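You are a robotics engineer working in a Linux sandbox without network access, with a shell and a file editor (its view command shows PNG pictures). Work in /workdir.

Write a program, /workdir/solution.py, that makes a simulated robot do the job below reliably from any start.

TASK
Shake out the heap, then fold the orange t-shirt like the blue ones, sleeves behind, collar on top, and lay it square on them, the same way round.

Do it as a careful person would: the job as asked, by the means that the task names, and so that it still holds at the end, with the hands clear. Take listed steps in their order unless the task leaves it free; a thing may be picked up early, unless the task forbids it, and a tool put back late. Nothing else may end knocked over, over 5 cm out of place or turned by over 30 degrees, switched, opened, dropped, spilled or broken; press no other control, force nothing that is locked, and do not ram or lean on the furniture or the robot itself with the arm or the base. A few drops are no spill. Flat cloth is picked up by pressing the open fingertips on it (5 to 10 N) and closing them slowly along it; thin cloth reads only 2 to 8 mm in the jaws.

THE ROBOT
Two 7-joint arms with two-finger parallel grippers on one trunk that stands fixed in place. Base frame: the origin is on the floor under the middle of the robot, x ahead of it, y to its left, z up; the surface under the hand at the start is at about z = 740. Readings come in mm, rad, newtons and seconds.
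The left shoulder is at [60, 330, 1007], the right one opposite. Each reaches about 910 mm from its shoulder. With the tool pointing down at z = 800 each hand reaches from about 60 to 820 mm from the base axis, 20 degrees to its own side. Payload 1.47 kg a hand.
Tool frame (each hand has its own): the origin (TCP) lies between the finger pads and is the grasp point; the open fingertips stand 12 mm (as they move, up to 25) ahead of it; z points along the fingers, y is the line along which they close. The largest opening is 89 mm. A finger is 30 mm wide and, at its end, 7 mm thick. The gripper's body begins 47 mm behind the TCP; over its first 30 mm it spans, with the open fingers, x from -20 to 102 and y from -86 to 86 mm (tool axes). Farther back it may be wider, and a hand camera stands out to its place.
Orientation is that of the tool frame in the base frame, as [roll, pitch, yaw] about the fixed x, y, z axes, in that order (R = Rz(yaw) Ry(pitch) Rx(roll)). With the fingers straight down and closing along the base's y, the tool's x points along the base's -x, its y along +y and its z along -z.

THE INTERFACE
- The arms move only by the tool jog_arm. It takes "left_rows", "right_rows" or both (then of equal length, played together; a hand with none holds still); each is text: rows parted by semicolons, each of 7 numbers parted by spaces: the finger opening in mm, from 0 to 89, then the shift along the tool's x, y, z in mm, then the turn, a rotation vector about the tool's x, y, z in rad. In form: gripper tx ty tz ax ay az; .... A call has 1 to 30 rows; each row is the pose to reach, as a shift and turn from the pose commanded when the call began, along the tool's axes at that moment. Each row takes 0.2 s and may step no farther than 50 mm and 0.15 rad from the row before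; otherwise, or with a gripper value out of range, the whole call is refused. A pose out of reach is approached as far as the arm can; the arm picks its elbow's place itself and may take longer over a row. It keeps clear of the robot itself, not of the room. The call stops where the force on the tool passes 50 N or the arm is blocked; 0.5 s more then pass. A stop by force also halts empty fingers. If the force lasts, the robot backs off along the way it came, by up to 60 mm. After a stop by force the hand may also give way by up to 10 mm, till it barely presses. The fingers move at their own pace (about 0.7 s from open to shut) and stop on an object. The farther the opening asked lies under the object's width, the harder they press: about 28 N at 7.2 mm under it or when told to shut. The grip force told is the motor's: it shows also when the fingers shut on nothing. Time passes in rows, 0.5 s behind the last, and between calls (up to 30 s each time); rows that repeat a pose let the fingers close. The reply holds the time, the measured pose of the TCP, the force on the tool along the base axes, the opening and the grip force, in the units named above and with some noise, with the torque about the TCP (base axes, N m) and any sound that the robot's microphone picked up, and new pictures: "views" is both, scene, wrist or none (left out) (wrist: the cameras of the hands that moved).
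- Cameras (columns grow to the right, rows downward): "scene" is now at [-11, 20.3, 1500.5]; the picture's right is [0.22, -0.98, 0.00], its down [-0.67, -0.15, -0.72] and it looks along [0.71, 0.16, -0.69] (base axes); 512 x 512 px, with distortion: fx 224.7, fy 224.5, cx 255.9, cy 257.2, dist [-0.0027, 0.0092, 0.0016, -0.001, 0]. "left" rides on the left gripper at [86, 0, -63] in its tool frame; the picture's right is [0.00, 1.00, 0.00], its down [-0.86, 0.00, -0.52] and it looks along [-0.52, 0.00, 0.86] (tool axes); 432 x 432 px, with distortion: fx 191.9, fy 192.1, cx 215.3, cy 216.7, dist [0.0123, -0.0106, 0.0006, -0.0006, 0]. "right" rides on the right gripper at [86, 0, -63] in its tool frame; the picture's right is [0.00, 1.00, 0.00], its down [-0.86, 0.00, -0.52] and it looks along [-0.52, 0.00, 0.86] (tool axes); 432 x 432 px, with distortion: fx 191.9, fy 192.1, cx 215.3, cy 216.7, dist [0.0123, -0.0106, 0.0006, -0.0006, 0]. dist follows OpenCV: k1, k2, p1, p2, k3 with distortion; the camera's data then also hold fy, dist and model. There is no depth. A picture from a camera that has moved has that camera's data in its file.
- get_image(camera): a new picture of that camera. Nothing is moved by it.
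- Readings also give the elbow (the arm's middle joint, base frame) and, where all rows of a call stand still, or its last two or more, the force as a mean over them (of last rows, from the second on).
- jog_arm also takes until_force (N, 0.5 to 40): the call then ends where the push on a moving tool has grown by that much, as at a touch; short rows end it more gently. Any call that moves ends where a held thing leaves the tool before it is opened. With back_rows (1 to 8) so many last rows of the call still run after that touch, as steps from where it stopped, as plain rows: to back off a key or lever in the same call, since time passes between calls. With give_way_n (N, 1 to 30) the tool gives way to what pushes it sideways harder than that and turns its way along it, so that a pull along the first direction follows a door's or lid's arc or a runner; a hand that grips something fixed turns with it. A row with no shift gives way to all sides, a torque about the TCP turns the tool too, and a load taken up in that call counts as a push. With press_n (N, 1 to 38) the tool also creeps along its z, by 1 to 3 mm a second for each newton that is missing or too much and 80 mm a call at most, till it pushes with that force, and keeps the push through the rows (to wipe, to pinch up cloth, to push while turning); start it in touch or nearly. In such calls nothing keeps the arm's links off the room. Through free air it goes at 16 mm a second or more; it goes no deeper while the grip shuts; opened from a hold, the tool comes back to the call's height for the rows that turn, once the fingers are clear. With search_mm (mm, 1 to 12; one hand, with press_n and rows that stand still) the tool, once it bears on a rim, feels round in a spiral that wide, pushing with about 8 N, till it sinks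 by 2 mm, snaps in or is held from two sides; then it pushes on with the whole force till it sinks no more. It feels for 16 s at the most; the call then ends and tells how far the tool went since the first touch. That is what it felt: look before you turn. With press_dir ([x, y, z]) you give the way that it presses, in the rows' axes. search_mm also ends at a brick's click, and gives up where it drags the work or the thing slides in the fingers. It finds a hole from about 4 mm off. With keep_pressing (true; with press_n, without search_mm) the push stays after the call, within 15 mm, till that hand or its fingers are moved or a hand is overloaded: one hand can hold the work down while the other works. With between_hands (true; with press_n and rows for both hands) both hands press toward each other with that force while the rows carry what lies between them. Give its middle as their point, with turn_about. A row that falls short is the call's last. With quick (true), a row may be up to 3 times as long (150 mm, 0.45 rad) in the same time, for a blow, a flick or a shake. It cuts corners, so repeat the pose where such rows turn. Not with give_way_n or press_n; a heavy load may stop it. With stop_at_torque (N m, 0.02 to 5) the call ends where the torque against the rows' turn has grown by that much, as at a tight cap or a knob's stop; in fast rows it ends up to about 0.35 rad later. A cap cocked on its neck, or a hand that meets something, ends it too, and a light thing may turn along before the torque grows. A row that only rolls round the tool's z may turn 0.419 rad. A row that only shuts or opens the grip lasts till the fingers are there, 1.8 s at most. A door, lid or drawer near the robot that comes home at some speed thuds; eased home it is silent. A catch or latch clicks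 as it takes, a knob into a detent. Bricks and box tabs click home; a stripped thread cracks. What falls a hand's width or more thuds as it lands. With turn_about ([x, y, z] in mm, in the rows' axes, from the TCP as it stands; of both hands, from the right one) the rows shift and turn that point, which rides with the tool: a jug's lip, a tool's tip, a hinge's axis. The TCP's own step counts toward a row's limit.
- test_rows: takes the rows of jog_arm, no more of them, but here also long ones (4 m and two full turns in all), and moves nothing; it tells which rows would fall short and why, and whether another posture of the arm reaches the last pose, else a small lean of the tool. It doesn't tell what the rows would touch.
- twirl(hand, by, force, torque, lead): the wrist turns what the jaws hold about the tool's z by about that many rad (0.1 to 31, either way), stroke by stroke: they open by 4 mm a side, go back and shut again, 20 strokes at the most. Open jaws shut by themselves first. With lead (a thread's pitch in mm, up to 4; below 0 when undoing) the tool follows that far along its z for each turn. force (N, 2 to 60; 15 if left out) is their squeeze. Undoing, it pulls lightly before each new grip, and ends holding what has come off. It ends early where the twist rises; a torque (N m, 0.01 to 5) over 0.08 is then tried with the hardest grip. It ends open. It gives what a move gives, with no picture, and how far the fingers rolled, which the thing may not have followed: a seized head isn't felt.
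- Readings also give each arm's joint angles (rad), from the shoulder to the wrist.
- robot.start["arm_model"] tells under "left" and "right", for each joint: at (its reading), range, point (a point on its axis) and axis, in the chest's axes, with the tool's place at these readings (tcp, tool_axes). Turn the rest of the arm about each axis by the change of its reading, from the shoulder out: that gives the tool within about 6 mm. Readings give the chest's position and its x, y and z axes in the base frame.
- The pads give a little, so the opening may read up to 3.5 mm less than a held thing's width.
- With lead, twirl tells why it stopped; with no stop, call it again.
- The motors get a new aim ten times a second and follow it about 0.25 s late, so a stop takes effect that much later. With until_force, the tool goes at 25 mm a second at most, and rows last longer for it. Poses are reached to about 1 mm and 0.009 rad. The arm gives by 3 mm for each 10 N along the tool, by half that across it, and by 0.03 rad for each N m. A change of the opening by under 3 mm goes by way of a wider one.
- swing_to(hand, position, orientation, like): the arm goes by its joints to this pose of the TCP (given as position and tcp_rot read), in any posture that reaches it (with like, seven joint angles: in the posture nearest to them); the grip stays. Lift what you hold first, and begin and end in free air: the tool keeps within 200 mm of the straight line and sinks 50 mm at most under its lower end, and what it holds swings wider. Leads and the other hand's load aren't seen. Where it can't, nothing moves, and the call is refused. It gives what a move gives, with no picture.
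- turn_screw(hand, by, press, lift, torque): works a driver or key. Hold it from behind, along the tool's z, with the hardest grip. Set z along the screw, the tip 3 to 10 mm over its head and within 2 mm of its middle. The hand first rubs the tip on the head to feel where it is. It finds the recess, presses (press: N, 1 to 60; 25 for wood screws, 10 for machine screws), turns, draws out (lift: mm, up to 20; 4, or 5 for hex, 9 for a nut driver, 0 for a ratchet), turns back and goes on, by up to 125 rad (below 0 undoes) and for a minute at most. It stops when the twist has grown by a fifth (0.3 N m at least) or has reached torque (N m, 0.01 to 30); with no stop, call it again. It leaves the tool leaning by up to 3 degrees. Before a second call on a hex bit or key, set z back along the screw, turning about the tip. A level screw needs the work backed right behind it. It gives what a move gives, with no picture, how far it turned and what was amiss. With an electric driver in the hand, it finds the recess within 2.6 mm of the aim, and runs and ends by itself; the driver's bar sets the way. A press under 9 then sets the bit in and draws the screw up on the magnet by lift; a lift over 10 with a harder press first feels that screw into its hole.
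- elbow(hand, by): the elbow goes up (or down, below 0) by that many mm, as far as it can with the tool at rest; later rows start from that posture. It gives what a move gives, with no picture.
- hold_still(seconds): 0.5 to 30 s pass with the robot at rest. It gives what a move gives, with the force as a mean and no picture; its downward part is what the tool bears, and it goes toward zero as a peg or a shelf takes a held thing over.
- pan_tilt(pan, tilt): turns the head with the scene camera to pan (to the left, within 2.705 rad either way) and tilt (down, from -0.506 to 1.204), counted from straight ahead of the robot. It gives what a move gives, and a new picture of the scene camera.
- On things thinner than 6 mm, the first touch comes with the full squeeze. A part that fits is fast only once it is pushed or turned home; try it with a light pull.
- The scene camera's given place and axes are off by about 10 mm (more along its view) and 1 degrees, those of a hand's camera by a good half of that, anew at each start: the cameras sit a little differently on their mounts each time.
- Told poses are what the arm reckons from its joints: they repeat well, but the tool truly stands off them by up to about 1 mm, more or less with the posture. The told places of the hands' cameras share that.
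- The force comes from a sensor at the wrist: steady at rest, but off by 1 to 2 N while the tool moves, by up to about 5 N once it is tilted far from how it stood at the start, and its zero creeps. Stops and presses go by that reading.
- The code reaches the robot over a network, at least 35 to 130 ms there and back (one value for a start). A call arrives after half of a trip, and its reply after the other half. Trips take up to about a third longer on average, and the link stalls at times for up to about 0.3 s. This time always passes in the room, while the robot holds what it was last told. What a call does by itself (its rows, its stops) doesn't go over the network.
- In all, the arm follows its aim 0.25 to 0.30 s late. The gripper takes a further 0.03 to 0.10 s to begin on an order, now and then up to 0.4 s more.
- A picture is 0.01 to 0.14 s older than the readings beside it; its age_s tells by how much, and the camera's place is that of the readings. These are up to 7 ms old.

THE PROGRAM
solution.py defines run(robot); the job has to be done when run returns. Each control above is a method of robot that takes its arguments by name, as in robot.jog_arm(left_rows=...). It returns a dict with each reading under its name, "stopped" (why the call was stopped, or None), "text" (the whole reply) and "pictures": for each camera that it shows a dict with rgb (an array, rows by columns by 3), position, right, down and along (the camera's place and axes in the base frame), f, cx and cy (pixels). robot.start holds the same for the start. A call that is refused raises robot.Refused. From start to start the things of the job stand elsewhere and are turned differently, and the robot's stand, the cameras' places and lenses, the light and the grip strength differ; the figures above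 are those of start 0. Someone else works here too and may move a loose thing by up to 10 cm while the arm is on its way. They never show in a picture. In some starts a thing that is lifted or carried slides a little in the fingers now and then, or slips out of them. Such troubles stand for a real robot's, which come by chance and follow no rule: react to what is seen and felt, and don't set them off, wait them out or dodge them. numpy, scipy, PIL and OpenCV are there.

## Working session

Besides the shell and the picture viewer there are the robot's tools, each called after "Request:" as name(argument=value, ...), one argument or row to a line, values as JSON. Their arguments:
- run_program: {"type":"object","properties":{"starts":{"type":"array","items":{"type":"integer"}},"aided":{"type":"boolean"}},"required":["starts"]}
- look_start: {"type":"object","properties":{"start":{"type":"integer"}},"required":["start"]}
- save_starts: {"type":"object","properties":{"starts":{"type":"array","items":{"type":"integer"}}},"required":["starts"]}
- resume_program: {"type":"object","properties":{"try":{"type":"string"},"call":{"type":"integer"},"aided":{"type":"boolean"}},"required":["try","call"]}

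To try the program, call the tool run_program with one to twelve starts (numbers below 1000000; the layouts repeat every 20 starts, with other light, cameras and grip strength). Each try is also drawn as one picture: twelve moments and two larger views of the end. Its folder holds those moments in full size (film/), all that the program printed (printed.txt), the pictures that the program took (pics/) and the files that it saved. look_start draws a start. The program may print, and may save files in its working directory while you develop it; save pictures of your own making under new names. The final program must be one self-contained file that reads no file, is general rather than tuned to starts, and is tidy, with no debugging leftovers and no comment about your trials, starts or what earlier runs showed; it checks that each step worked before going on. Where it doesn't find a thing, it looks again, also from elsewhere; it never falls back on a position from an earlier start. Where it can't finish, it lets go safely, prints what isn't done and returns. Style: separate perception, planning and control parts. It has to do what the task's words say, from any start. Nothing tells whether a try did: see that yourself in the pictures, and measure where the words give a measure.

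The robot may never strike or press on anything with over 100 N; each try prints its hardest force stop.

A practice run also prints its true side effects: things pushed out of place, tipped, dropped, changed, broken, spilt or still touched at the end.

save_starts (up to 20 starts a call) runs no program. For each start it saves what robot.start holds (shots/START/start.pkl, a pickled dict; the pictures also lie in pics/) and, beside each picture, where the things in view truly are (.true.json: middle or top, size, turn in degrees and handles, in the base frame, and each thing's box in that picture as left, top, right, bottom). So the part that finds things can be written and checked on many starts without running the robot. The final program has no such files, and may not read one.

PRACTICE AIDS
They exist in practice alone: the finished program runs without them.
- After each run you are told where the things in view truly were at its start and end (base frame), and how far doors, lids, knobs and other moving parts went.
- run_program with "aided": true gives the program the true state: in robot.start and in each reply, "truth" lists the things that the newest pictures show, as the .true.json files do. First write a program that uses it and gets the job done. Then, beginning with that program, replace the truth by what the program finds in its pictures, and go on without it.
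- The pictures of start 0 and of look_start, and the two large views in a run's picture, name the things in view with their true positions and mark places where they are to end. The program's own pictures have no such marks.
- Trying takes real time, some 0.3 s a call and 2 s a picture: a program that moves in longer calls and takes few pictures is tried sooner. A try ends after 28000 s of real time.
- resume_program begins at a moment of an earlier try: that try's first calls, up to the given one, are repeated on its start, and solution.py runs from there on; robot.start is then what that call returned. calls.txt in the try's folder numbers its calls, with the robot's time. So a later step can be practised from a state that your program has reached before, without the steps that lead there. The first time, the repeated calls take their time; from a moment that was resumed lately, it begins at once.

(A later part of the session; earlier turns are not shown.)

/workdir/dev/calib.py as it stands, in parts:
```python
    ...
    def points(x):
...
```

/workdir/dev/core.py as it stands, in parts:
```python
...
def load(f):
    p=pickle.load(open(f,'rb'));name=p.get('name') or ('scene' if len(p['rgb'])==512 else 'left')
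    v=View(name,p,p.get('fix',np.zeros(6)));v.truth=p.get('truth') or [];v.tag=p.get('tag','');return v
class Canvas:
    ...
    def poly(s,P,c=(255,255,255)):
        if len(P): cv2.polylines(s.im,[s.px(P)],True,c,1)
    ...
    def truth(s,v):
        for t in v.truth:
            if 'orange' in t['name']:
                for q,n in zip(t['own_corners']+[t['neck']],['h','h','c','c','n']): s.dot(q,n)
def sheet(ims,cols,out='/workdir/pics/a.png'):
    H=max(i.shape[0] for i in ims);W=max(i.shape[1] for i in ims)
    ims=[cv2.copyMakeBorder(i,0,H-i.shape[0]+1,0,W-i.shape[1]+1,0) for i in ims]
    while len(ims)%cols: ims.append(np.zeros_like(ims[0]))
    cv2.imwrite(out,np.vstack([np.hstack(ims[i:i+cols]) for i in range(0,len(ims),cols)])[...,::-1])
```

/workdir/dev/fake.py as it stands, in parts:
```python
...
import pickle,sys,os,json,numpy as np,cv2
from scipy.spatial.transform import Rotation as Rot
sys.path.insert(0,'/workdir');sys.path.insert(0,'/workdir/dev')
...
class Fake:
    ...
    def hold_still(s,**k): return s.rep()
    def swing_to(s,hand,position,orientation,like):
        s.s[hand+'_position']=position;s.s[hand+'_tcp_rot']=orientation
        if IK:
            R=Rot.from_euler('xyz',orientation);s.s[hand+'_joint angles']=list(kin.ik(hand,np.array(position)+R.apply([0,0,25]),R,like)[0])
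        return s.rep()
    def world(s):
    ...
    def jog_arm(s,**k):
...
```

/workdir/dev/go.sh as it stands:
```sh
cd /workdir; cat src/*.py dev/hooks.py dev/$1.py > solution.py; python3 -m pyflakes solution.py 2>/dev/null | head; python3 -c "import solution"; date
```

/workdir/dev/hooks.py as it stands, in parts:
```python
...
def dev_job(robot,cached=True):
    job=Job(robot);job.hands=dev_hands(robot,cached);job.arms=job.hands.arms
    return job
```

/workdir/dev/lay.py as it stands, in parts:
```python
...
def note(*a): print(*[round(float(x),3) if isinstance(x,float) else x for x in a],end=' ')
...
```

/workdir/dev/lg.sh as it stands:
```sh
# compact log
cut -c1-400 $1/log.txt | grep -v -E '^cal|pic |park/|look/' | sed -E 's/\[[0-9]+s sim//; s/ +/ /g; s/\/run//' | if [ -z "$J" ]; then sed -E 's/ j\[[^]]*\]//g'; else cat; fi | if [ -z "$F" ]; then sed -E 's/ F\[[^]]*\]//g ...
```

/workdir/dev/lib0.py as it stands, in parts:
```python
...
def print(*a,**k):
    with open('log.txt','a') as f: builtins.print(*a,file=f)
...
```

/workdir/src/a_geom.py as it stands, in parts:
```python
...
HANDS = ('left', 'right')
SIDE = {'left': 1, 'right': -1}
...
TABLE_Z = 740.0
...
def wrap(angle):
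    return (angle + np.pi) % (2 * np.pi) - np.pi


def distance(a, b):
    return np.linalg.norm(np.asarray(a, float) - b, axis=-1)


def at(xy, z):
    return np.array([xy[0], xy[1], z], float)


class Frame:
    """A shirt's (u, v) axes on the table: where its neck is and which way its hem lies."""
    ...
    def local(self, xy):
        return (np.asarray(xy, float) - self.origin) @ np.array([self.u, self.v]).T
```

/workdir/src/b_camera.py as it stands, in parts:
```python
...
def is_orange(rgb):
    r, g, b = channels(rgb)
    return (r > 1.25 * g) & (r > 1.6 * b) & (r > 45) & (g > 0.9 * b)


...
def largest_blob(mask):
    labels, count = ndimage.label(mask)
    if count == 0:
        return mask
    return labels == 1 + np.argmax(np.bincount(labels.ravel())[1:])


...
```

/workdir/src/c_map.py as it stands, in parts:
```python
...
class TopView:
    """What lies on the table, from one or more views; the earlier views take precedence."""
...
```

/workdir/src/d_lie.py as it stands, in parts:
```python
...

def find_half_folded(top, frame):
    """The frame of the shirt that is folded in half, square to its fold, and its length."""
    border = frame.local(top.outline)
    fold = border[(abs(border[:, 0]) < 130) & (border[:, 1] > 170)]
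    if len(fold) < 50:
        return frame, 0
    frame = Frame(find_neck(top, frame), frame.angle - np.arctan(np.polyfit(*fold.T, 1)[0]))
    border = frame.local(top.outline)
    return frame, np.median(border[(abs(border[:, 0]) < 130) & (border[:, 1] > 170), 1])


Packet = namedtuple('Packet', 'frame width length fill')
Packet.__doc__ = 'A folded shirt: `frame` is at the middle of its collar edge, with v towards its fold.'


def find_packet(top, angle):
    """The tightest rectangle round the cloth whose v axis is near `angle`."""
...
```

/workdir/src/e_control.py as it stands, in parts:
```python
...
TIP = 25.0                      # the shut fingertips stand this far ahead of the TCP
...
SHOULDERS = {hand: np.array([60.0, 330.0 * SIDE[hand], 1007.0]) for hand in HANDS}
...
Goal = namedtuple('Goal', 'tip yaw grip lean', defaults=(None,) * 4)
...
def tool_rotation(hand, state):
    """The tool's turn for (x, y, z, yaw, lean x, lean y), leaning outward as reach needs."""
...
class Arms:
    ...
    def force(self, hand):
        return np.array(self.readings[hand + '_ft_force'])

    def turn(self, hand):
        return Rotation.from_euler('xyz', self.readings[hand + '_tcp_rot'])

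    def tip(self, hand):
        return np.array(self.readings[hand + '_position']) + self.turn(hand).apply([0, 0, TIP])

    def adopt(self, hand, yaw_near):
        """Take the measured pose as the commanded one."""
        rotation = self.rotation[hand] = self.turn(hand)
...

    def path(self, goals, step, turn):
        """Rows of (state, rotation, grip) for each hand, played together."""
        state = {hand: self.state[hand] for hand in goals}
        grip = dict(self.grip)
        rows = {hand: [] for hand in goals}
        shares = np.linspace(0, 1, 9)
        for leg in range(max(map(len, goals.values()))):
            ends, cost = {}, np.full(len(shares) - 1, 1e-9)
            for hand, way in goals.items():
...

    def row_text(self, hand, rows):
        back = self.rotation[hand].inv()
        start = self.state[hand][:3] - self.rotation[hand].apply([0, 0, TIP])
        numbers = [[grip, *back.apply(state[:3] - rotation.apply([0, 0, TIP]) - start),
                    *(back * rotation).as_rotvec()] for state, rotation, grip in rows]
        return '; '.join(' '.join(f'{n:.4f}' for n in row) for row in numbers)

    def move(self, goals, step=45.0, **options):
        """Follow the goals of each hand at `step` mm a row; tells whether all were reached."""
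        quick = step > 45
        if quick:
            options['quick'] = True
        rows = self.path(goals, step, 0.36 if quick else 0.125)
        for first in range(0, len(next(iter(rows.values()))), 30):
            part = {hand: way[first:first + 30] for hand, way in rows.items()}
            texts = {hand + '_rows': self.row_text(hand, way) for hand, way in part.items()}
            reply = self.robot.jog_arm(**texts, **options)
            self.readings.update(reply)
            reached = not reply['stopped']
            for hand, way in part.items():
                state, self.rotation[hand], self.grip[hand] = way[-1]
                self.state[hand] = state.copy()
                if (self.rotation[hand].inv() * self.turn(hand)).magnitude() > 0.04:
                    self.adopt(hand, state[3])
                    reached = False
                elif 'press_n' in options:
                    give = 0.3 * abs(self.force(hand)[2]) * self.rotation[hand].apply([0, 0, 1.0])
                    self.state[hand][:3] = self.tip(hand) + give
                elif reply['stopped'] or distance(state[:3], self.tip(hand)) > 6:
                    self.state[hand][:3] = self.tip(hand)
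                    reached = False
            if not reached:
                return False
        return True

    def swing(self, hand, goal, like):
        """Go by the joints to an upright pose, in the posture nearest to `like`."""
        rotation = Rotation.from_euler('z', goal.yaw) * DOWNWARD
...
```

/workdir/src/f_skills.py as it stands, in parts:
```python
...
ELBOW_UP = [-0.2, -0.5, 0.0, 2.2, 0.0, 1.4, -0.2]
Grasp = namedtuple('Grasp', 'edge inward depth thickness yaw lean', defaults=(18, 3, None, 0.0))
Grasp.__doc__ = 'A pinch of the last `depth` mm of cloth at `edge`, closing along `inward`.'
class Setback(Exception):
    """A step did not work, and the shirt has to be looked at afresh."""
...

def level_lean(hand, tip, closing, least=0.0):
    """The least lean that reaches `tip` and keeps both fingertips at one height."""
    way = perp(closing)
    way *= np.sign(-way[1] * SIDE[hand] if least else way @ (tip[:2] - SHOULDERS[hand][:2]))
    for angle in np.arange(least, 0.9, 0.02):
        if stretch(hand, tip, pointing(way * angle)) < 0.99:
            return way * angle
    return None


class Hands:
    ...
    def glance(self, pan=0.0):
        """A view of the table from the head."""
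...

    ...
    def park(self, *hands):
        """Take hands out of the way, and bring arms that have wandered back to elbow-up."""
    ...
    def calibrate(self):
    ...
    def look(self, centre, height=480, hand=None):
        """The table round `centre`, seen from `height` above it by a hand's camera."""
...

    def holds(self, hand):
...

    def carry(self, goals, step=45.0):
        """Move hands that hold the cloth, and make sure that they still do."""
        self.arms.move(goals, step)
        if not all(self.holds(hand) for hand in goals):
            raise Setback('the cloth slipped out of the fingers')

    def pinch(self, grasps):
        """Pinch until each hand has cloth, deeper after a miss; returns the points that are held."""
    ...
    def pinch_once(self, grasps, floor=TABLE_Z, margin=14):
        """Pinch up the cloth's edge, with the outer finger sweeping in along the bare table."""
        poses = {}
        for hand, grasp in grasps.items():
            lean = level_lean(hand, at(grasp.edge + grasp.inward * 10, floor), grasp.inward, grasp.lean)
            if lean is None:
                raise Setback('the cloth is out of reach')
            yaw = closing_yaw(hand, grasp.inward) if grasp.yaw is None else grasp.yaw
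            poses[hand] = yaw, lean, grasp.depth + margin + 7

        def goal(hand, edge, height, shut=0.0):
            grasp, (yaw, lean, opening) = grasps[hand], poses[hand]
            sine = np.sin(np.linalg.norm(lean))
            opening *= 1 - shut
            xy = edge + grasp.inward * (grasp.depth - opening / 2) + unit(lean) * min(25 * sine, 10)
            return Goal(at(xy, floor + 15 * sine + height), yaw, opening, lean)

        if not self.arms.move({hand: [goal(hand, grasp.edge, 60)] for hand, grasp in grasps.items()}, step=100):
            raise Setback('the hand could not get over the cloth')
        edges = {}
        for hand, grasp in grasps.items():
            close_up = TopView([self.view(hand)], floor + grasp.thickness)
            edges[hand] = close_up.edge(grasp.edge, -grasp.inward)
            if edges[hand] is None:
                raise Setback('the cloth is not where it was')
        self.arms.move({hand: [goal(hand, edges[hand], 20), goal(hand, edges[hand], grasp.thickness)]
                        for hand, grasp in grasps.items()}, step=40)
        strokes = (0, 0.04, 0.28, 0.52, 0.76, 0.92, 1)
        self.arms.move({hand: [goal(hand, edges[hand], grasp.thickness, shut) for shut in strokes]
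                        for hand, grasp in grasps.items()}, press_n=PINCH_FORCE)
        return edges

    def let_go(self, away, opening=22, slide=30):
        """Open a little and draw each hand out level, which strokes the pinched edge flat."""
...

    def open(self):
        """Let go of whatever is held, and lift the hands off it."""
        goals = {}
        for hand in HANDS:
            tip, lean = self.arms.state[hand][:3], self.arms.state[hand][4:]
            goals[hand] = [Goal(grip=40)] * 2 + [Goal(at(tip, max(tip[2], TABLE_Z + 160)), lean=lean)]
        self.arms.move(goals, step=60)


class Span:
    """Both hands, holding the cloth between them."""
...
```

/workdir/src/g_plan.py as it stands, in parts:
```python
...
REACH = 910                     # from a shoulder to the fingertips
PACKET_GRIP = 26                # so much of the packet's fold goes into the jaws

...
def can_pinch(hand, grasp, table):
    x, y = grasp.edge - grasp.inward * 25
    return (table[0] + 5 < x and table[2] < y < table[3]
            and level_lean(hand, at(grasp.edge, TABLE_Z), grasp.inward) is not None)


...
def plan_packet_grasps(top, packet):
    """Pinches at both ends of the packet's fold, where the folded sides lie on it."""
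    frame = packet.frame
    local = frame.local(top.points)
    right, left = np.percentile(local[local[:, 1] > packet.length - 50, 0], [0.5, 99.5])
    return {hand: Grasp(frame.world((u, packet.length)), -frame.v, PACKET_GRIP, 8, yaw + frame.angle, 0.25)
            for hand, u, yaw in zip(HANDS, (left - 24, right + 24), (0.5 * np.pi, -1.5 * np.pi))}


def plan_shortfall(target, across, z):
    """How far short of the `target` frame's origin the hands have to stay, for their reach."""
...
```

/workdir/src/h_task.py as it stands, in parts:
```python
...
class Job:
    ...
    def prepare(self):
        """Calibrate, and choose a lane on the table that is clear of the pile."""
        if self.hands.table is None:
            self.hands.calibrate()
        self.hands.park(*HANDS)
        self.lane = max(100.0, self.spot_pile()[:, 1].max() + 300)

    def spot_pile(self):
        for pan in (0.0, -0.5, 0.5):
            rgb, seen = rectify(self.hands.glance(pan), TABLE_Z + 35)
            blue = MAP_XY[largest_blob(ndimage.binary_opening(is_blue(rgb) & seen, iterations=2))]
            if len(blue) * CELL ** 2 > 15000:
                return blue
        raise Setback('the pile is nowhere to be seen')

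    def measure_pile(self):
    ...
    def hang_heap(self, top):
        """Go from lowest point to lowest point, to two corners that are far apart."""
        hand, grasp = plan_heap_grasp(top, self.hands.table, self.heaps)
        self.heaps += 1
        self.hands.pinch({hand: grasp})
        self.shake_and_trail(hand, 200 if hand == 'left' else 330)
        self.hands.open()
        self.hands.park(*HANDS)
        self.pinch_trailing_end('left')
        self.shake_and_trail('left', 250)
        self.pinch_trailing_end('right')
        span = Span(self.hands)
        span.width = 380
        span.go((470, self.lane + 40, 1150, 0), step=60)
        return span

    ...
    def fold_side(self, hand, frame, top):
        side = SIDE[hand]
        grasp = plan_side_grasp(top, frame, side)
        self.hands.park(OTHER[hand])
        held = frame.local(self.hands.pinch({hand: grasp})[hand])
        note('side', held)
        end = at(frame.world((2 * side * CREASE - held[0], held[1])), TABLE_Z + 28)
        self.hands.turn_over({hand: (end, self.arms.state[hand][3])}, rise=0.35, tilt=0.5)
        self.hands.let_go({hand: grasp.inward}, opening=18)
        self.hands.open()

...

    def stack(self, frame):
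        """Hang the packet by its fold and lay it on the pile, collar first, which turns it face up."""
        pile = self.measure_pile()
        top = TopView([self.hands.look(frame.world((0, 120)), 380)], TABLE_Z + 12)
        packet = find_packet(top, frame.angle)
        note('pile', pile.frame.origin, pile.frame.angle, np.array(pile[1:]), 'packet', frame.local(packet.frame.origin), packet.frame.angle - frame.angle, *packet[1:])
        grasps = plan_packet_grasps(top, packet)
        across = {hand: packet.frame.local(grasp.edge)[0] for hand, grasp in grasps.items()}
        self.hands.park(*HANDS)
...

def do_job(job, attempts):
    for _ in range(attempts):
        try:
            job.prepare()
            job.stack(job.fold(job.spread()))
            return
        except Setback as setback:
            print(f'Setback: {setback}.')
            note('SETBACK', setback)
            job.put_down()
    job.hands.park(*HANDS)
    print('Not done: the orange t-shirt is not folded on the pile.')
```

View /workdir/runs/022_start147/film.png

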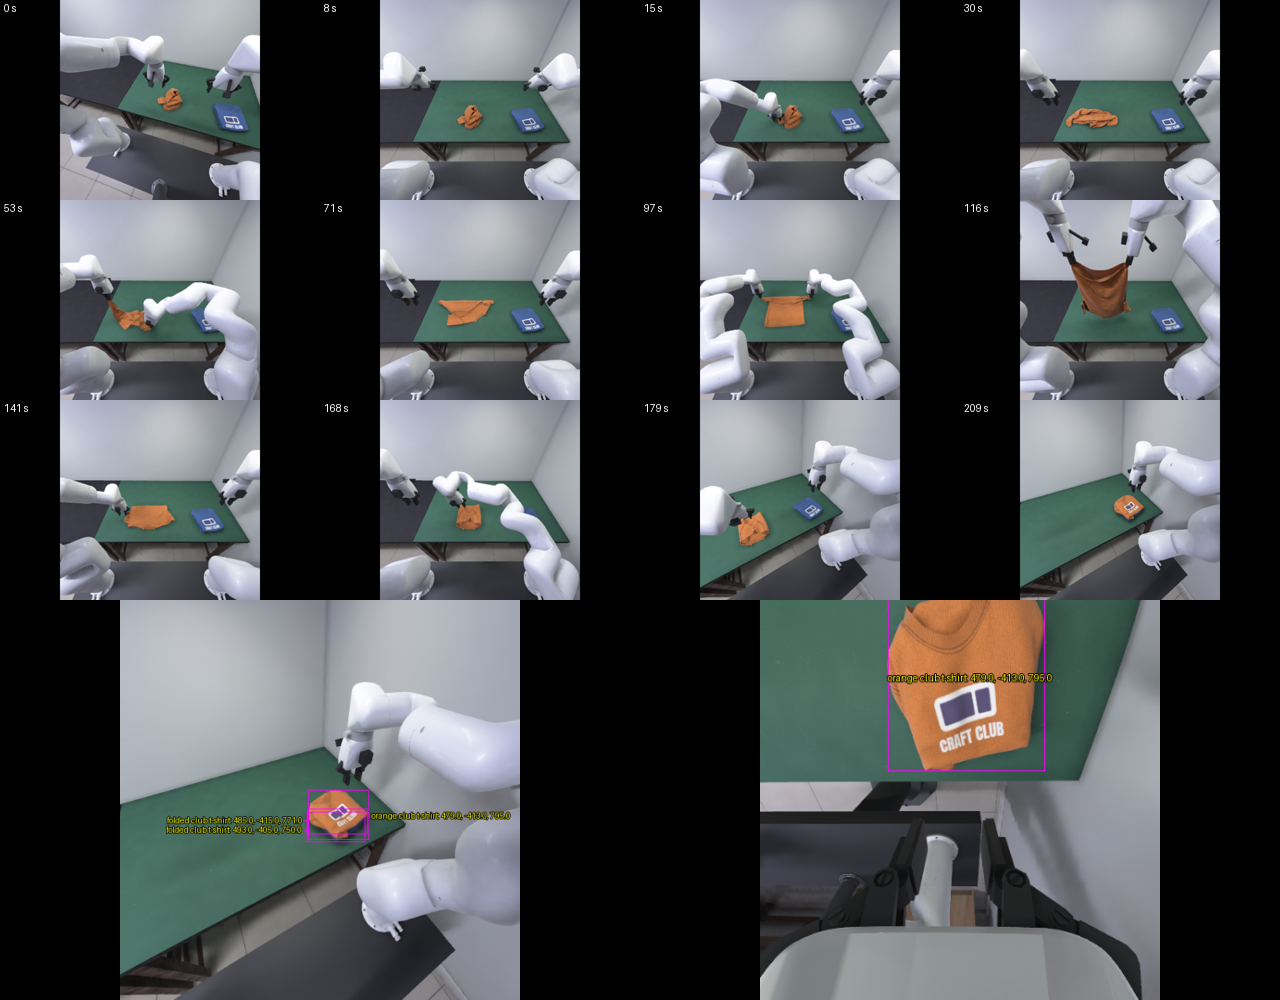

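```bash
cd /workdir && sh dev/lg.sh runs/018_start12 | tail -12 | cut -c1-160; python3 - <<'EOF'
s=open('src/e_control.py').read()
a=s.index('    def row_text');b=s.index('    def swing')
s=s[:a]+'''    def row_text(self, hand, rows):
        back = self.rotation[hand].inv()
        start = self.state[hand][:3] - self.rotation[hand].apply([0, 0, TIP])
        numbers = [[grip, *back.apply(state[:3] - rotation.apply([0, 0, TIP]) - start),
                    *(back * rotation).as_rotvec()] for state, rotation, grip in rows]
        return '; '.join(' '.join(f'{n:.4f}' for n in row) for row in numbers)

    def is_off(self, hand):
        return (distance(self.state[hand][:3], self.tip(hand)) > 6
                or (self.rotation[hand].inv() * self.turn(hand)).magnitude() > 0.04)

    def move(self, goals, step=45.0, **options):
        """Follow the goals of each hand at `step` mm a row; tells whether all were reached."""
        if step > 45:
            options['quick'] = True
        rows = self.path(goals, step, 0.36 if step > 45 else 0.125)
        for first in range(0, len(next(iter(rows.values()))), 30):
            part = {hand: way[first:first + 30] for hand, way in rows.items()}
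            texts = {hand + '_rows': self.row_text(hand, way) for hand, way in part.items()}
            self.readings.update(self.robot.jog_arm(**texts, **options))
            stopped = self.readings['stopped']
            for hand, way in part.items():
                state, self.rotation[hand], self.grip[hand] = way[-1]
                self.state[hand] = state.copy()
                if 'press_n' in options:
                    give = 0.3 * abs(self.force(hand)[2]) * self.rotation[hand].apply([0, 0, 1.0])
                    self.state[hand][:3] = self.tip(hand) + give
            if not stopped and any(map(self.is_off, part)):
                self.readings.update(self.robot.hold_still(seconds=0.5))
            astray = [hand for hand in part if stopped or self.is_off(hand)]
            for hand in astray:
                self.adopt(hand, self.state[hand][3])
            if astray:
                return False
        return True

'''+s[b:]
a=s.index('    def path');b=s.index('    def row_text')
s=s[:a]+'''    def aim(self, hand, state, goal):
        """The state that a goal leads to."""
        state = state.copy()
        if goal.tip is not None:
            state[:3], state[4:] = goal.tip, 0
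        if goal.yaw is not None:
            state[3] = goal.yaw
        if goal.lean is not None:
            state[4:] = goal.lean
        return state

    def path(self, goals, step, turn):
        """Rows of (state, rotation, grip) for each hand, played together."""
        state, rotation, grip = dict(self.state), dict(self.rotation), dict(self.grip)
        rows = {hand: [] for hand in goals}
        for leg in range(max(map(len, goals.values()))):
            ends, turns, cost = {}, {}, 1e-9
            for hand, way in goals.items():
                goal = way[min(leg, len(way) - 1)]
                ends[hand] = self.aim(hand, state[hand], goal)
                grip[hand] = grip[hand] if goal.grip is None else goal.grip
                length = distance(ends[hand][:3], state[hand][:3])
                keys = Rotation.concatenate([rotation[hand]] + [
                    tool_rotation(hand, between) for between in np.linspace(state[hand], ends[hand], 9)[1:]])
                turns[hand] = Slerp(np.linspace(0, 1, 9), keys)
                cost = np.maximum(cost, (keys[:-1].inv() * keys[1:]).magnitude() / turn)
                cost = np.maximum(cost, length / 8 / step)
            total = np.r_[0, np.cumsum(cost)]
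            count = max(1, int(np.ceil(total[-1] - 1e-4)))
            for share in np.interp(np.arange(1, count + 1) / count * total[-1], total, np.linspace(0, 1, 9)):
                for hand in goals:
                    rotation[hand] = turns[hand](share)
                    rows[hand].append((state[hand] + (ends[hand] - state[hand]) * share, rotation[hand], grip[hand]))
            state = ends
        return rows

'''+s[b:]
open('src/e_control.py','w').write(s)
s=open('src/a_geom.py').read()
s=s.replace("import Rotation","import Rotation, Slerp")
open('src/a_geom.py','w').write(s)

s=open('src/f_skills.py').read()
s=s.replace('''        self.arms.move(goals, step)
        if not all(self.holds(hand) for hand in goals):
''','''        if not self.arms.move(goals, step) and all(map(self.holds, goals)):
            self.arms.move({hand: way[-1:] for hand, way in goals.items()}, min(step, 45))
        if not all(map(self.holds, goals)):
''')
open('src/f_skills.py','w').write(s)

s=open('src/d_lie.py').read()
a=s.index('def find_half_folded');b=s.index("Packet = namedtuple")
s=s[:a]+'''def find_half_folded(top, frame):
    """The frame of the shirt that is folded in half, square to its fold, and its length."""
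    border = frame.local(top.outline)
    fold = border[(abs(border[:, 0]) < 130) & (border[:, 1] > 170)]
    if len(fold) < 50:
        return frame, 0
    frame = Frame(frame.origin, frame.angle - np.arctan(np.polyfit(*fold.T, 1)[0]))
    u, v = frame.local(top.points).T
    neck, end = np.percentile(v[abs(u) < 100], [0.1, 99.5])
    middle = np.percentile(u[v > end - 40], [0.5, 99.5]).mean()
    return Frame(frame.world((middle, neck)), frame.angle), end - neck


'''+s[b:]
open('src/d_lie.py','w').write(s)

s=open('src/h_task.py').read()
s=s.replace('''    def spot_pile(self):
''','''    def spot_pile(self):
        self.hands.park(*HANDS)
''').replace('''            self.hands.calibrate()
        self.hands.park(*HANDS)
''','''            self.hands.calibrate()
''')
a=s.index('    def stack');b=s.index('def do_job')
s=s[:a]+'''    def pick_up(self, top, packet):
        """Hang the packet by both ends of its fold; returns how each hand holds it."""
        grasps = plan_packet_grasps(top, packet)
        self.hands.park(*HANDS)
        self.arms.move({hand: [Goal(at(grasp.edge + packet.frame.u * SIDE[hand] * 60, 950), grasp.yaw, 50,
                                    (0, -SIDE[hand] * 0.25))] for hand, grasp in grasps.items()}, step=120)
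        self.hands.pinch(grasps)
        across = {hand: packet.frame.local(grasp.edge)[0] for hand, grasp in grasps.items()}
        held = packet.length - PACKET_GRIP
        self.hands.carry(plan_packet_way(packet.frame, across, [
            (held - back, TABLE_Z + up, 0) for back, up in ((10, 40), (90, 150), (170, held), (190, held + 75))]),
            step=35)
        return across

    def lay_on(self, pile, packet, across):
        """Lay the hanging packet on the pile, collar first, which turns it face up."""
        half, hang = packet.length / 2, packet.length - PACKET_GRIP + 5
        target = Frame(pile.frame.world((0, pile.length / 2 + 6)), wrap(pile.frame.angle + np.pi))
        short = plan_shortfall(Frame(target.world((0, half + 5)), target.angle), across, pile.top + hang)
        note('short', short, self.hands.robot.n)
        if short > 12: raise Setback('far')
        self.hands.carry(plan_packet_way(target, across, [(half + 5, pile.top + hang + up, 0) for up in (30, 28, 26)]), step=35)
        self.hands.glance(-0.5)
        self.hands.carry(plan_packet_way(target, across, [(v, pile.top + up, lean) for v, up, lean in (
            (half, hang + 3, 0), (half - 0.45 * hang, 0.62 * hang, 0),
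            (PACKET_GRIP - half + 25, 45, 0.2), (PACKET_GRIP - half, 24, 0.28))]), step=25)
        self.hands.let_go({hand: -target.v for hand in HANDS}, opening=30, slide=40)
        self.hands.open()

    def stack(self, frame):
        pile = self.measure_pile()
        top = TopView([self.hands.look(frame.world((0, 120)), 380)], TABLE_Z + 12)
        packet = find_packet(top, frame.angle)
        note('pile', pile.frame.origin, pile.frame.angle, np.array(pile[1:]), 'packet', frame.local(packet.frame.origin), packet.frame.angle - frame.angle, *packet[1:])
        self.lay_on(pile, packet, self.pick_up(top, packet))
        top = TopView([self.hands.look(pile.frame.world((0, pile.length / 2)), 400, 'right')], pile.top + 14)
        laid = find_packet(top, pile.frame.angle)
        note('final', pile.frame.local(laid.frame.world([(0, 0), (0, laid.length)])).ravel(), wrap(laid.frame.angle - pile.frame.angle), *laid[1:], top.print.sum())
        self.hands.park(*HANDS)

    def put_down(self):
        """Lower whatever is still held onto the table, and let go of it."""
        held = [hand for hand in HANDS if self.hands.holds(hand) and self.arms.tip(hand)[2] > TABLE_Z + 130]
        self.hands.open(*[hand for hand in HANDS if hand not in held])
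        if held:
            self.hands.park(*[hand for hand in HANDS if hand not in held])
            shift = (550, self.lane) - np.mean([self.arms.state[hand][:2] for hand in held], 0)
            self.arms.move({hand: [Goal(at(self.arms.state[hand][:2] + shift, z))
                                   for z in (self.arms.state[hand][2], TABLE_Z + 100)] for hand in held})
            self.hands.open(*held)


'''+s[b:]
s=s.replace("self.hands.open()","self.hands.open(*HANDS)")
s=s.replace('''        self.hands.let_go({hand: grasp.inward}, opening=18)
        self.hands.open(*HANDS)''','''        self.hands.let_go({hand: grasp.inward}, opening=18)
        self.hands.open(hand)''')
open('src/h_task.py','w').write(s)
s=open('src/f_skills.py').read()
s=s.replace('''    def open(self):
        """Let go of whatever is held, and lift the hands off it."""
        goals = {}
        for hand in HANDS:''','''    def open(self, *hands):
        """Let go of whatever is held, and lift the hands off it."""
        goals = {}
        for hand in hands:''').replace('''        self.arms.move(goals, step=60)


class Span''','''        if goals:
            self.arms.move(goals, step=60)


class Span''')
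open('src/f_skills.py','w').write(s)
s=open('src/g_plan.py').read()
s=s.replace('''PACKET_GRIP, 8, yaw + frame.angle, 0.25)
            for hand, u, yaw in zip(HANDS, (left - 24, right + 24), (0.5 * np.pi, -1.5 * np.pi))}
''','''PACKET_GRIP, 8, PACKET_YAW[hand] + frame.angle, 0.25)
            for hand, u in zip(HANDS, (left - PACKET_INSET, right + PACKET_INSET))}


def plan_packet_way(frame, across, stations):
    """Goals for the hands that hold the packet's fold; each station has v, z and a lean along v."""
    return {hand: [Goal(at(frame.world((across[hand], v)), z), PACKET_YAW[hand] + frame.angle, None,
                        frame.v * lean - frame.u * SIDE[hand] * 0.25)
                   for v, z, lean in stations] for hand in HANDS}
''').replace("PACKET_GRIP = 26 ","PACKET_INSET = 24\nPACKET_YAW = {'left': 0.5 * np.pi, 'right': -1.5 * np.pi}\nPACKET_GRIP = 26 ")
open('src/g_plan.py','w').write(s)
EOF
sh dev/go.sh full; IK=1 python3 dev/fake.py 2 | tail -3; grep 'NOTE\|!!!' /tmp/f/log.txt | cut -c1-200
cat > dev/e21.py <<'EOF'
PACKET_INSET=38;PACKET_GRIP=30
_pu=Job.pick_up
def pick_up(self,top,packet):
    r=_pu(self,top,packet);self.hands.glance(0.0);return r
Job.pick_up=pick_up
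def run(robot):
    job=dev_job(robot);job.stack(Frame((391.4,87.5),0.041))
EOF
sh dev/go.sh e21
```

```text
pile [ 578.9 -326.6] -3.0341140535043842 (np.float64(207.12895615856416), np.float64(230.5545698055859), np.float64(775.5132925087645))
packet [-97.5 -6.7] [118.7 242.1]
40 145.4] carry l:[657, 245, 948] w49.7 r:[655, -28, 948] w49.9
41 146.4] pinch/carry l:[655, 180, 805] w46.8 r:[654, 39, 804] w47.3
44 147.9] pinch/carry l:[650, 180, 751] w46.8 r:[652, 39, 750] w47.3
45 149.9] pinch/carry l:[630, 179, 751] w6.0 r:[631, 40, 750] w7.3
w [6.0, 7.3]
46 153.7] carry l:[440, 189, 1035] w6.0 r:[440, 32, 1035] w6.0
48 157.8] carry l:[580, -249, 1026] w5.7 r:[599, -405, 1026] w6.0
50 161.5] carry l:[355, -273, 790] w6.8 r:[375, -430, 790] w7.5
52 163.4] let_go/carry l:[304, -278, 832] w29.6 r:[323, -434, 832] w29.6
53 164.5] carry l:[344, -238, 951] w29.6 r:[363, -475, 952] w29.6
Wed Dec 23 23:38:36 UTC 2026
NOTE lie None 22876.0
NOTE lie Lie(kind='cuffs', corners=[array([746.5, 363.5]), array([365.,  30.])]) 118972.0
NOTE lie Lie(kind='hem', corners=[array([366., -33.]), array([366.7, 309.3])]) 145672.0
NOTE hem 371.645
NOTE hem 361.556
NOTE laid [410.1 100.5] -0.001 0.989 30.028 0
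NOTE half [412. 100.] -0.0 240.0
NOTE side [225. 120.]
NOTE side [-225.  120.]
NOTE pile [ 656.5 -446.6] -2.848 [217.3 239.5 779.7] packet [-0. -1.] 0.0 210.0 242.0 0.998
NOTE short 0 130
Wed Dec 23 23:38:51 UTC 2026Traceback (most recent call last):
  File "/workdir/dev/fake.py", line 74, in <module>
    S.do_job(j,1)
    ~~~~~~~~^^^^^
  File "/workdir/solution.py", line 1214, in do_job
    job.stack(job.fold(job.spread()))
    ~~~~~~~~~^^^^^^^^^^^^^^^^^^^^^^^^
  File "/workdir/solution.py", line 1194, in stack
    laid = find_packet(top, pile.frame.angle)
  File "/workdir/solution.py", line 464, in find_packet
    angle = min(angle + np.arange(-0.3, 0.3, 0.01), key=lambda turn: np.diff(extent(turn), axis=0).prod())
  File "/workdir/solution.py", line 464, in <lambda>
    angle = min(angle + np.arange(-0.3, 0.3, 0.01), key=lambda turn: np.diff(extent(turn), axis=0).prod())
                                                                             ~~~~~~^^^^^^
  File "/workdir/solution.py", line 462, in extent
    return np.percentile(Frame((0, 0), turn).local(top.points), [0.3, 99.7], axis=0)
           ~~~~~~~~~~~~~^^^^^^^^^^^^^^^^^^^^^^^^^^^^^^^^^^^^^^^^^^^^^^^^^^^^^^^^^^^^
    return _quantile_unchecked(
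        a, q, axis, out, overwrite_input, method, keepdims, weights)
    return _ureduce(a,
                    func=_quantile_ureduce_func,
    ...<5 lines>...
                    overwrite_input=overwrite_input,
                    method=method)
    r = func(a, **kwargs)
    result = _quantile(arr,
                       quantiles=q,
    ...<2 lines>...
                       out=out,
                       weights=wgt)
    slices_having_nans = np.isnan(arr[-1, ...])
                                  ~~~^^^^^^^^^
IndexError: index -1 is out of bounds for axis 0 with size 0
```

```bash
cd /workdir && python3 - <<'EOF'
s=open('src/f_skills.py').read()
s=s.replace("'edge inward depth thickness yaw lean', defaults=(18, 3, None, 0.0))","'edge inward depth thickness yaw lean dip', defaults=(18, 3, None, 0.0, 0.0))")
s=s.replace("return Goal(at(xy, floor + 15 * sine + height), yaw, opening, lean)","return Goal(at(xy, floor + 15 * sine + height), yaw, opening, lean + grasp.inward * grasp.dip)")
open('src/f_skills.py','w').write(s)
s=open('src/g_plan.py').read()
s=s.replace("PACKET_YAW[hand] + frame.angle, 0.25)","PACKET_YAW[hand] + frame.angle, 0.25, 0.22)")
open('src/g_plan.py','w').write(s)
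EOF
sed -i 's/PACKET_INSET=38;PACKET_GRIP=30/PACKET_INSET=32;PACKET_GRIP=26/' dev/e21.py; sh dev/go.sh e21; sed -n '106,110p' runs/022_start147/calls.txt
```

```text
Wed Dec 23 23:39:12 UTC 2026
106 163.7 s jog_arm
107 166.1 s jog_arm
108 167.9 s jog_arm
109 167.9 s get_image
110 169.4 s pan_tilt
```

Request:
resume_program(
  try="022_start147",
  call=108,
  aided=true,
)

```text
start 147: the program ran to its end; ended at 210 s after 32 calls; force stops 0; side effects: none; picture: runs/023_start147/film.png
truly, at the start (base frame, mm): orange club t-shirt middle [505.0, 71.0, 777.0], its own corners (two of the hem, then the upper outer ends) [[517.0, 3.0, 742.0], [487.0, 48.0, 742.0], [495.0, 181.0, 741.0], [568.0, 57.0, 745.0]], the middle of its top edge [512.0, 107.0, 797.0], 16% lying open; folded club t-shirt middle [485.0, -415.0, 771.0], turned -78.0 degrees; folded club t-shirt middle [493.0, -405.0, 750.0], turned -80.0 degrees
truly, at the end (base frame, mm): orange club t-shirt middle [479.0, -418.0, 798.0], its own corners (two of the hem, then the upper outer ends) [[534.0, -423.0, 783.0], [577.0, -448.0, 792.0], [509.0, -414.0, 796.0], [480.0, -411.0, 786.0]], the middle of its top edge [593.0, -404.0, 784.0], 27% lying open; folded club t-shirt middle [485.0, -415.0, 771.0], turned -78.0 degrees; folded club t-shirt middle [493.0, -405.0, 750.0], turned -80.0 degrees
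```

```bash
cd /workdir && F=1 sh dev/lg.sh runs/023_start147 | tail -14 | cut -c1-180; cat > dev/carry.py <<'EOF'
# pictures of a carry: packet before, hanging views, result
from core import *
ims=[]
for r in sys.argv[1:]:
    for f in sorted(glob.glob(f'../runs/{r}/*.pkl')):
        v=load(f);lab=f.split('runs/')[-1][:-4].replace('start','')
        if v.tag.startswith('look/stack'):
            t=TopView([v],755);m=(t.points.max(0)+t.points.min(0))/2;z=795 if m[1]<-150 else 752
            t=TopView([v],z);m=(t.points.max(0)+t.points.min(0))/2
            c=Canvas(v,(m[0]-180,m[0]+180,m[1]-180,m[1]+180),1.0,z,lab);c.truth(v)
            P=sorted([t for t in v.truth if 'folded' in t['name']],key=lambda t:-t['centre'][2])
            if z>780 and P: c.poly(Frame(P[0]['centre'][:2],np.radians(P[0]['yaw']+90)).world([(-107,-122),(-107,122),(107,122),(107,-122)]))
            ims.append(c.im)
        elif v.name=='scene' and ('pick_up' in v.tag or 'lay_on' in v.tag):
            m=np.argwhere(largest_blob(is_orange(v.rgb))).mean(0).astype(int).clip(60,450)
            im=cv2.resize(v.rgb[m[0]-60:m[0]+60,m[1]-60:m[1]+60],(360,360),interpolation=cv2.INTER_CUBIC);cv2.putText(im,lab,(4,14),0,0.42,(255,255,0));ims.append(im)
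sheet(ims,4)
EOF
cd dev; python3 carry.py 023_start147
```

```text
NOTE pile [ 593.8 -391.4] -2.945 [208.9 230.9 776.7] packet [-0.2 4.4] -0.01 217.22 254.437 0.957
14 183.3] pick_up/pick_up/stack l:[647, 223, 953] w50.0 F[-0.4, -0.2, 1.3] r:[653, -34, 952] w49.6 F[0.0, 0.0, 1.3]
15 184.3] pinch_once/pinch/pick_up l:[649, 158, 808] w47.1 F[0.4, 0.6, 2.6] r:[650, 31, 808] w46.7 F[0.6, 0.3, 1.6]
18 186.6] pinch_once/pinch/pick_up l:[646, 158, 753] w47.1 F[0.1, -0.1, 0.7] r:[648, 31, 752] w46.7 F[0.1, -0.1, 0.7]
19 188.6] pinch_once/pinch/pick_up l:[624, 156, 753] w2.5 F[1.6, 0.4, 5.5] r:[626, 32, 749] w2.1 F[1.7, 0.2, 4.4]
20 191.8] pick_up/pick_up/stack l:[429, 160, 1039] w2.1 F[0.1, 0.4, -0.5] r:[434, 19, 1040] w2.1 F[0.4, 0.1, -0.5]
NOTE short 0 21
22 195.9] lay_on/stack l:[587, -319, 1034] w2.1 F[-0.1, 0.0, -0.2] r:[616, -458, 1036] w2.1 F[0.1, 0.1, 0.2]
23 197.2] lay_on/stack l:[587, -319, 1033] w2.1 F[-0.1, 0.1, -0.1] r:[616, -458, 1036] w2.1 F[-0.2, -0.3, 0.0]
25 201.1] lay_on/stack l:[359, -365, 798] w2.1 F[0.4, 0.3, 0.2] r:[386, -504, 800] w2.1 F[0.5, 0.1, 0.4]
26 202.7] let_go/lay_on/stack l:[309, -374, 839] w30.0 F[0.5, 0.4, -1.8] r:[337, -513, 844] w30.0 F[0.3, 0.0, 0.0]
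27 203.7] let_go/lay_on/stack l:[309, -374, 842] w30.0 F[0.1, 0.3, 0.1] r:[337, -513, 845] w30.0 F[0.3, 0.1, 0.4]
28 205.2] open/lay_on/stack l:[309, -374, 898] w40.1 F[0.2, 0.1, 0.9] r:[337, -513, 900] w40.1 F[0.3, 0.0, 0.7]
NOTE final [ 6.8 -5.6 2. 230.8] -0.02 228.459 236.479 0.914 1289
```

View /workdir/pics/a.png

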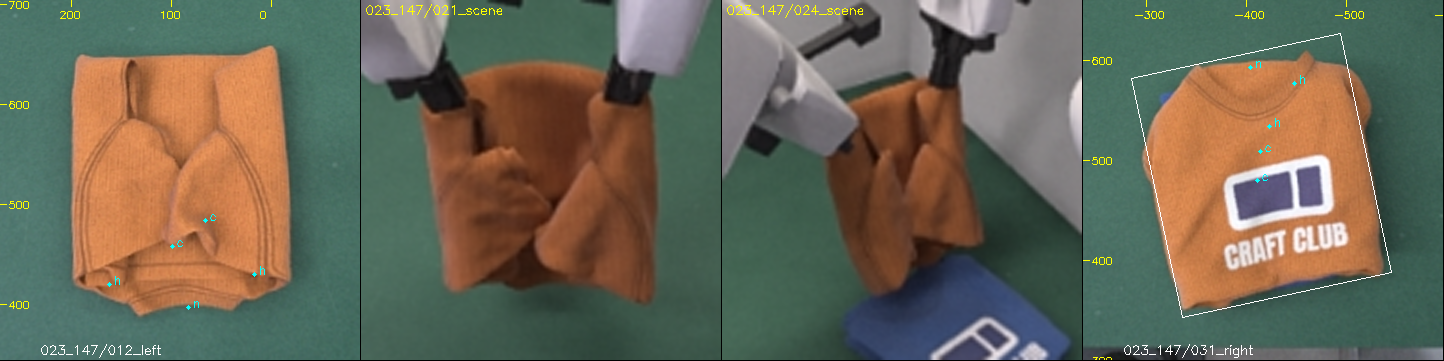

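```bash
cd /workdir && python3 - <<'EOF'
s=open('src/f_skills.py').read()
s=s.replace('''            return Goal(at(xy, floor + 15 * sine + height), yaw, opening, lean + grasp.inward * grasp.dip)''','''            step = opening / 2 * np.sin(grasp.dip)
            z = floor + 15 * sine + max(step + 1, grasp.thickness - step) + height
            return Goal(at(xy, z), yaw, opening, lean + grasp.inward * grasp.dip)''')
s=s.replace("goal(hand, grasp.edge, 60)]","goal(hand, grasp.edge, 56)]").replace("goal(hand, edges[hand], 20), goal(hand, edges[hand], grasp.thickness)]","goal(hand, edges[hand], 16), goal(hand, edges[hand], 0)]").replace("goal(hand, edges[hand], grasp.thickness, shut)","goal(hand, edges[hand], 0, shut)")
s=s.replace("'edge inward depth thickness yaw lean dip', defaults=(18, 3, None, 0.0, 0.0))","'edge inward depth thickness yaw dip', defaults=(18, 3, None, 0.0))")
s=s.replace("def level_lean(hand, tip, closing, least=0.0):","def level_lean(hand, tip, closing):").replace("np.sign(-way[1] * SIDE[hand] if least else way @ (tip[:2] - SHOULDERS[hand][:2]))","np.sign(way @ (tip[:2] - SHOULDERS[hand][:2]))").replace("np.arange(least, 0.9, 0.02)","np.arange(0, 0.9, 0.02)").replace(", grasp.inward, grasp.lean)",", grasp.inward)")
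open('src/f_skills.py','w').write(s)
s=open('src/g_plan.py').read()
s=s.replace("PACKET_GRIP, 8, PACKET_YAW[hand] + frame.angle, 0.25, 0.22)","PACKET_GRIP, 9, PACKET_YAW[hand] + frame.angle, 0.33)")
open('src/g_plan.py','w').write(s)
s=open('src/h_task.py').read()
a=s.index("        self.arms.move({hand: [Goal(at(grasp.edge + packet.frame.u");b=s.index("        across = {hand: packet")
s=s[:a]+'''        self.hands.pinch({'right': grasps['right']})
        self.hands.carry({'right': [Goal(self.arms.state['right'][:3] + [0, 0, 6], lean=packet.frame.u * 0.45)]})
        self.arms.move({'left': [Goal(at(grasps['left'].edge + packet.frame.u * 70, 900), grasps['left'].yaw, 50)]}, step=120)
        self.hands.pinch({'left': grasps['left']})
'''+s[b:]
open('src/h_task.py','w').write(s)
EOF
sed -i 's/PACKET_INSET=32/PACKET_INSET=28/' dev/e21.py; sh dev/go.sh e21
```

```text
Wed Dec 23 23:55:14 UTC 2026
```

Request:
resume_program(
  try="022_start147",
  call=108,
  aided=true,
)

```text
start 147: the program ran to its end; ended at 217 s after 36 calls; force stops 0; side effects: none; picture: runs/024_start147/film.png
truly, at the start (base frame, mm): orange club t-shirt middle [505.0, 71.0, 777.0], its own corners (two of the hem, then the upper outer ends) [[517.0, 3.0, 742.0], [487.0, 48.0, 742.0], [495.0, 181.0, 741.0], [568.0, 57.0, 745.0]], the middle of its top edge [512.0, 107.0, 797.0], 16% lying open; folded club t-shirt middle [485.0, -415.0, 771.0], turned -78.0 degrees; folded club t-shirt middle [493.0, -405.0, 750.0], turned -80.0 degrees
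truly, at the end (base frame, mm): orange club t-shirt middle [474.0, -413.0, 798.0], its own corners (two of the hem, then the upper outer ends) [[543.0, -364.0, 787.0], [573.0, -441.0, 787.0], [496.0, -417.0, 783.0], [474.0, -382.0, 782.0]], the middle of its top edge [601.0, -401.0, 784.0], 27% lying open; folded club t-shirt middle [485.0, -415.0, 771.0], turned -78.0 degrees; folded club t-shirt middle [493.0, -405.0, 750.0], turned -80.0 degrees
```

```bash
cd /workdir && F=1 sh dev/lg.sh runs/024_start147 | tail -19 | cut -c1-180; cd dev; python3 carry.py 024_start147
```

```text
3 171.6] spot_pile/measure_pile/stack l:[398, 400, 1049] w39.5 F[0.0, 0.1, 0.2] r:[400, -398, 1052] w40.1 F[0.2, -0.2, 0.4]
NOTE pile [ 593.5 -391.5] -2.947 [208.6 230.4 777.3] packet [0.5 4.4] -0.02 216.883 253.761 0.96
14 182.0] pinch_once/pinch/pick_up r:[648, 20, 806] w46.7 F[0.3, -0.3, 0.8]
16 183.3] pinch_once/pinch/pick_up r:[649, 21, 750] w46.7 F[-0.1, 0.0, 0.5]
17 185.4] pinch_once/pinch/pick_up r:[627, 21, 748] w6.5 F[1.8, 0.1, 4.8]
18 186.7] pick_up/pick_up/stack r:[626, 21, 754] w5.5 F[0.1, -1.0, 4.9]
19 188.3] pick_up/pick_up/stack l:[648, 238, 902] w50.0 F[0.7, 0.2, 1.4]
20 189.3] pinch_once/pinch/pick_up l:[649, 169, 809] w47.1 F[0.6, 0.0, 1.9]
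22 190.7] pinch_once/pinch/pick_up l:[645, 168, 751] w47.1 F[0.0, 0.1, 0.7]
23 192.6] pinch_once/pinch/pick_up l:[622, 167, 749] w5.5 F[1.3, -0.2, 5.5]
24 196.2] pick_up/pick_up/stack l:[430, 165, 1040] w2.9 F[0.1, 0.0, -0.8] r:[433, 17, 1040] w2.9 F[0.4, 0.2, -0.4]
NOTE short 0 25
26 201.1] lay_on/stack l:[587, -315, 1035] w2.9 F[0.3, -0.3, -0.6] r:[615, -461, 1035] w2.9 F[0.1, 0.9, 0.2]
27 202.4] lay_on/stack l:[587, -315, 1035] w2.9 F[0.2, 0.0, -0.6] r:[615, -461, 1035] w2.9 F[0.0, 0.5, 0.2]
29 206.2] lay_on/stack l:[359, -359, 800] w2.9 F[0.6, -0.2, 1.0] r:[387, -506, 801] w2.9 F[0.6, 0.4, 1.3]
30 208.6] let_go/lay_on/stack l:[310, -369, 843] w29.6 F[0.1, 0.3, 0.3] r:[338, -515, 845] w29.6 F[0.2, 0.2, 0.4]
31 210.0] open/lay_on/stack l:[310, -368, 894] w39.5 F[0.3, 0.5, -1.4] r:[338, -516, 899] w39.5 F[0.4, -0.5, 0.6]
32 211.0] open/lay_on/stack l:[309, -369, 897] w39.5 F[-0.3, 0.1, 0.2] r:[338, -515, 899] w39.5 F[0.1, 0.1, 0.0]
NOTE final [ 1.5 -2.4 1.5 233.8] 0.0 220.371 236.205 0.94 1340
```

View /workdir/pics/a.png

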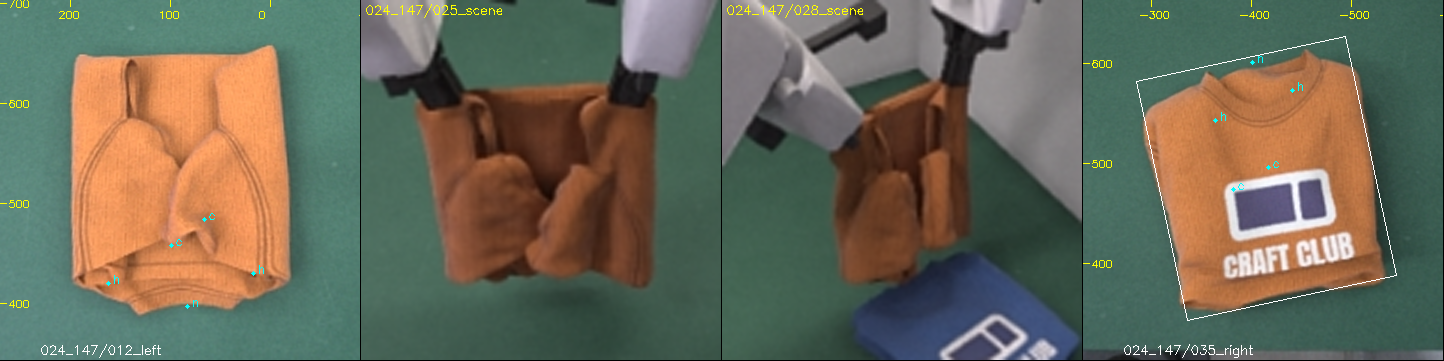

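```bash
cd /workdir && cat > dev/e22.py <<'EOF'
PACKET_INSET=28
def lay_on(self, pile, packet, across):
    half, hang = packet.length / 2, packet.length - 14
    target = Frame(pile.frame.world((0, pile.length / 2)), wrap(pile.frame.angle + np.pi))
    way=lambda st: plan_packet_way(target, across, [(v, pile.top + up, 0) for v, up in st])
    def neck(tag,v):
        self.hands.glance(-0.5);t=self.hands.robot.tee
        note(tag,'neck ahead',np.round(target.local(t['neck'][:2])-[0,v]),'z',t['neck'][2]-pile.top,'hem',np.round(target.local(np.array(t['own_corners'])[:2,:2])-[0,v]).ravel())
    for short,run,n,d1,d2 in ((70,140,2,20,55),(70,140,2,45,65),(70,100,2,35,65),(70,200,2,35,70),(70,110,1,35,65),(70,140,2,0,50)):
        v=half-short
        self.hands.carry(way([(v,hang+20)]),step=35)
        self.hands.carry(way([(v-run,hang+14)]),step=30)
        self.hands.robot.hold_still(seconds=1.0)
        if d1==20: neck('hanging',v-run)
        t0=self.arms.readings['time_s']
        self.hands.carry(way([(v-run+run*(i+1)/n,hang+14) for i in range(n)]+[(v,hang+14-d1),(v-5,hang+14-d2),(v-10,hang-70)]),step=150)
        neck(f'run {run}/{n} d {d1} {d2}',v)
    self.hands.carry(plan_packet_way(target, across, [(v, pile.top + up, lean) for v, up, lean in (
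            (half - 0.5 * hang, 0.56 * hang, 0),(35 - half, 45, 0.2), (8 - half, 22, 0.28))]), step=25)
    self.hands.let_go({hand: -target.v for hand in HANDS}, opening=30, slide=40)
    self.hands.open(*HANDS)
Job.lay_on=lay_on
def run(robot):
    job=dev_job(robot);job.stack(Frame((391.4,87.5),0.041))
EOF
sh dev/go.sh e22
```

```text
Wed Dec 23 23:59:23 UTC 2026
```

Request:
resume_program(
  try="022_start147",
  call=108,
  aided=true,
)

```text
start 147: the program ran to its end; ended at 259 s after 63 calls; force stops 0; side effects: none; picture: runs/025_start147/film.png
truly, at the start (base frame, mm): orange club t-shirt middle [505.0, 71.0, 777.0], its own corners (two of the hem, then the upper outer ends) [[517.0, 3.0, 742.0], [487.0, 48.0, 742.0], [495.0, 181.0, 741.0], [568.0, 57.0, 745.0]], the middle of its top edge [512.0, 107.0, 797.0], 16% lying open; folded club t-shirt middle [485.0, -415.0, 771.0], turned -78.0 degrees; folded club t-shirt middle [493.0, -405.0, 750.0], turned -80.0 degrees
truly, at the end (base frame, mm): orange club t-shirt middle [463.0, -419.0, 797.0], its own corners (two of the hem, then the upper outer ends) [[518.0, -406.0, 795.0], [548.0, -449.0, 783.0], [487.0, -415.0, 783.0], [437.0, -359.0, 782.0]], the middle of its top edge [603.0, -409.0, 783.0], 30% lying open; folded club t-shirt middle [485.0, -415.0, 771.0], turned -78.0 degrees; folded club t-shirt middle [493.0, -405.0, 750.0], turned -80.0 degrees
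```

```bash
cd /workdir && grep NOTE runs/025_start147/log.txt; cd dev; sed -i "s/'pick_up' in v.tag or 'lay_on' in v.tag/'pick_up' in v.tag or 'lay_on' in v.tag/" carry.py; python3 carry.py 025_start147
```

```text
NOTE pile [ 593.4 -392.1] -2.95 [208.7 230.  777.5] packet [-1.8  4.3] -0.01 217.889 254.74 0.955
NOTE hanging neck ahead [-4.  3.] z 5.507 hem [ 38. -18. -55. -32.]
NOTE run 140/2 d 20 55 neck ahead [-4. 34.] z 5.507 hem [ 34.  21. -58.  28.]
NOTE run 140/2 d 45 65 neck ahead [ 0. 10.] z 5.507 hem [ 36.  18. -53.   6.]
NOTE run 100/2 d 35 65 neck ahead [-1.  7.] z 5.507 hem [ 34.   9. -51.   6.]
NOTE run 200/2 d 35 70 neck ahead [-3. 70.] z -5.493 hem [ 17.  52. -49.  46.]
NOTE run 110/1 d 35 65 neck ahead [ -4. -24.] z 5.507 hem [ 33.   2. -62. -23.]
NOTE run 140/2 d 0 50 neck ahead [-17.  82.] z -27.493 hem [  5.   3. -46.  18.]
NOTE final [  8.5  -4.3  -6.4 245.1] -0.06 230.267 249.812 0.927 1136
```

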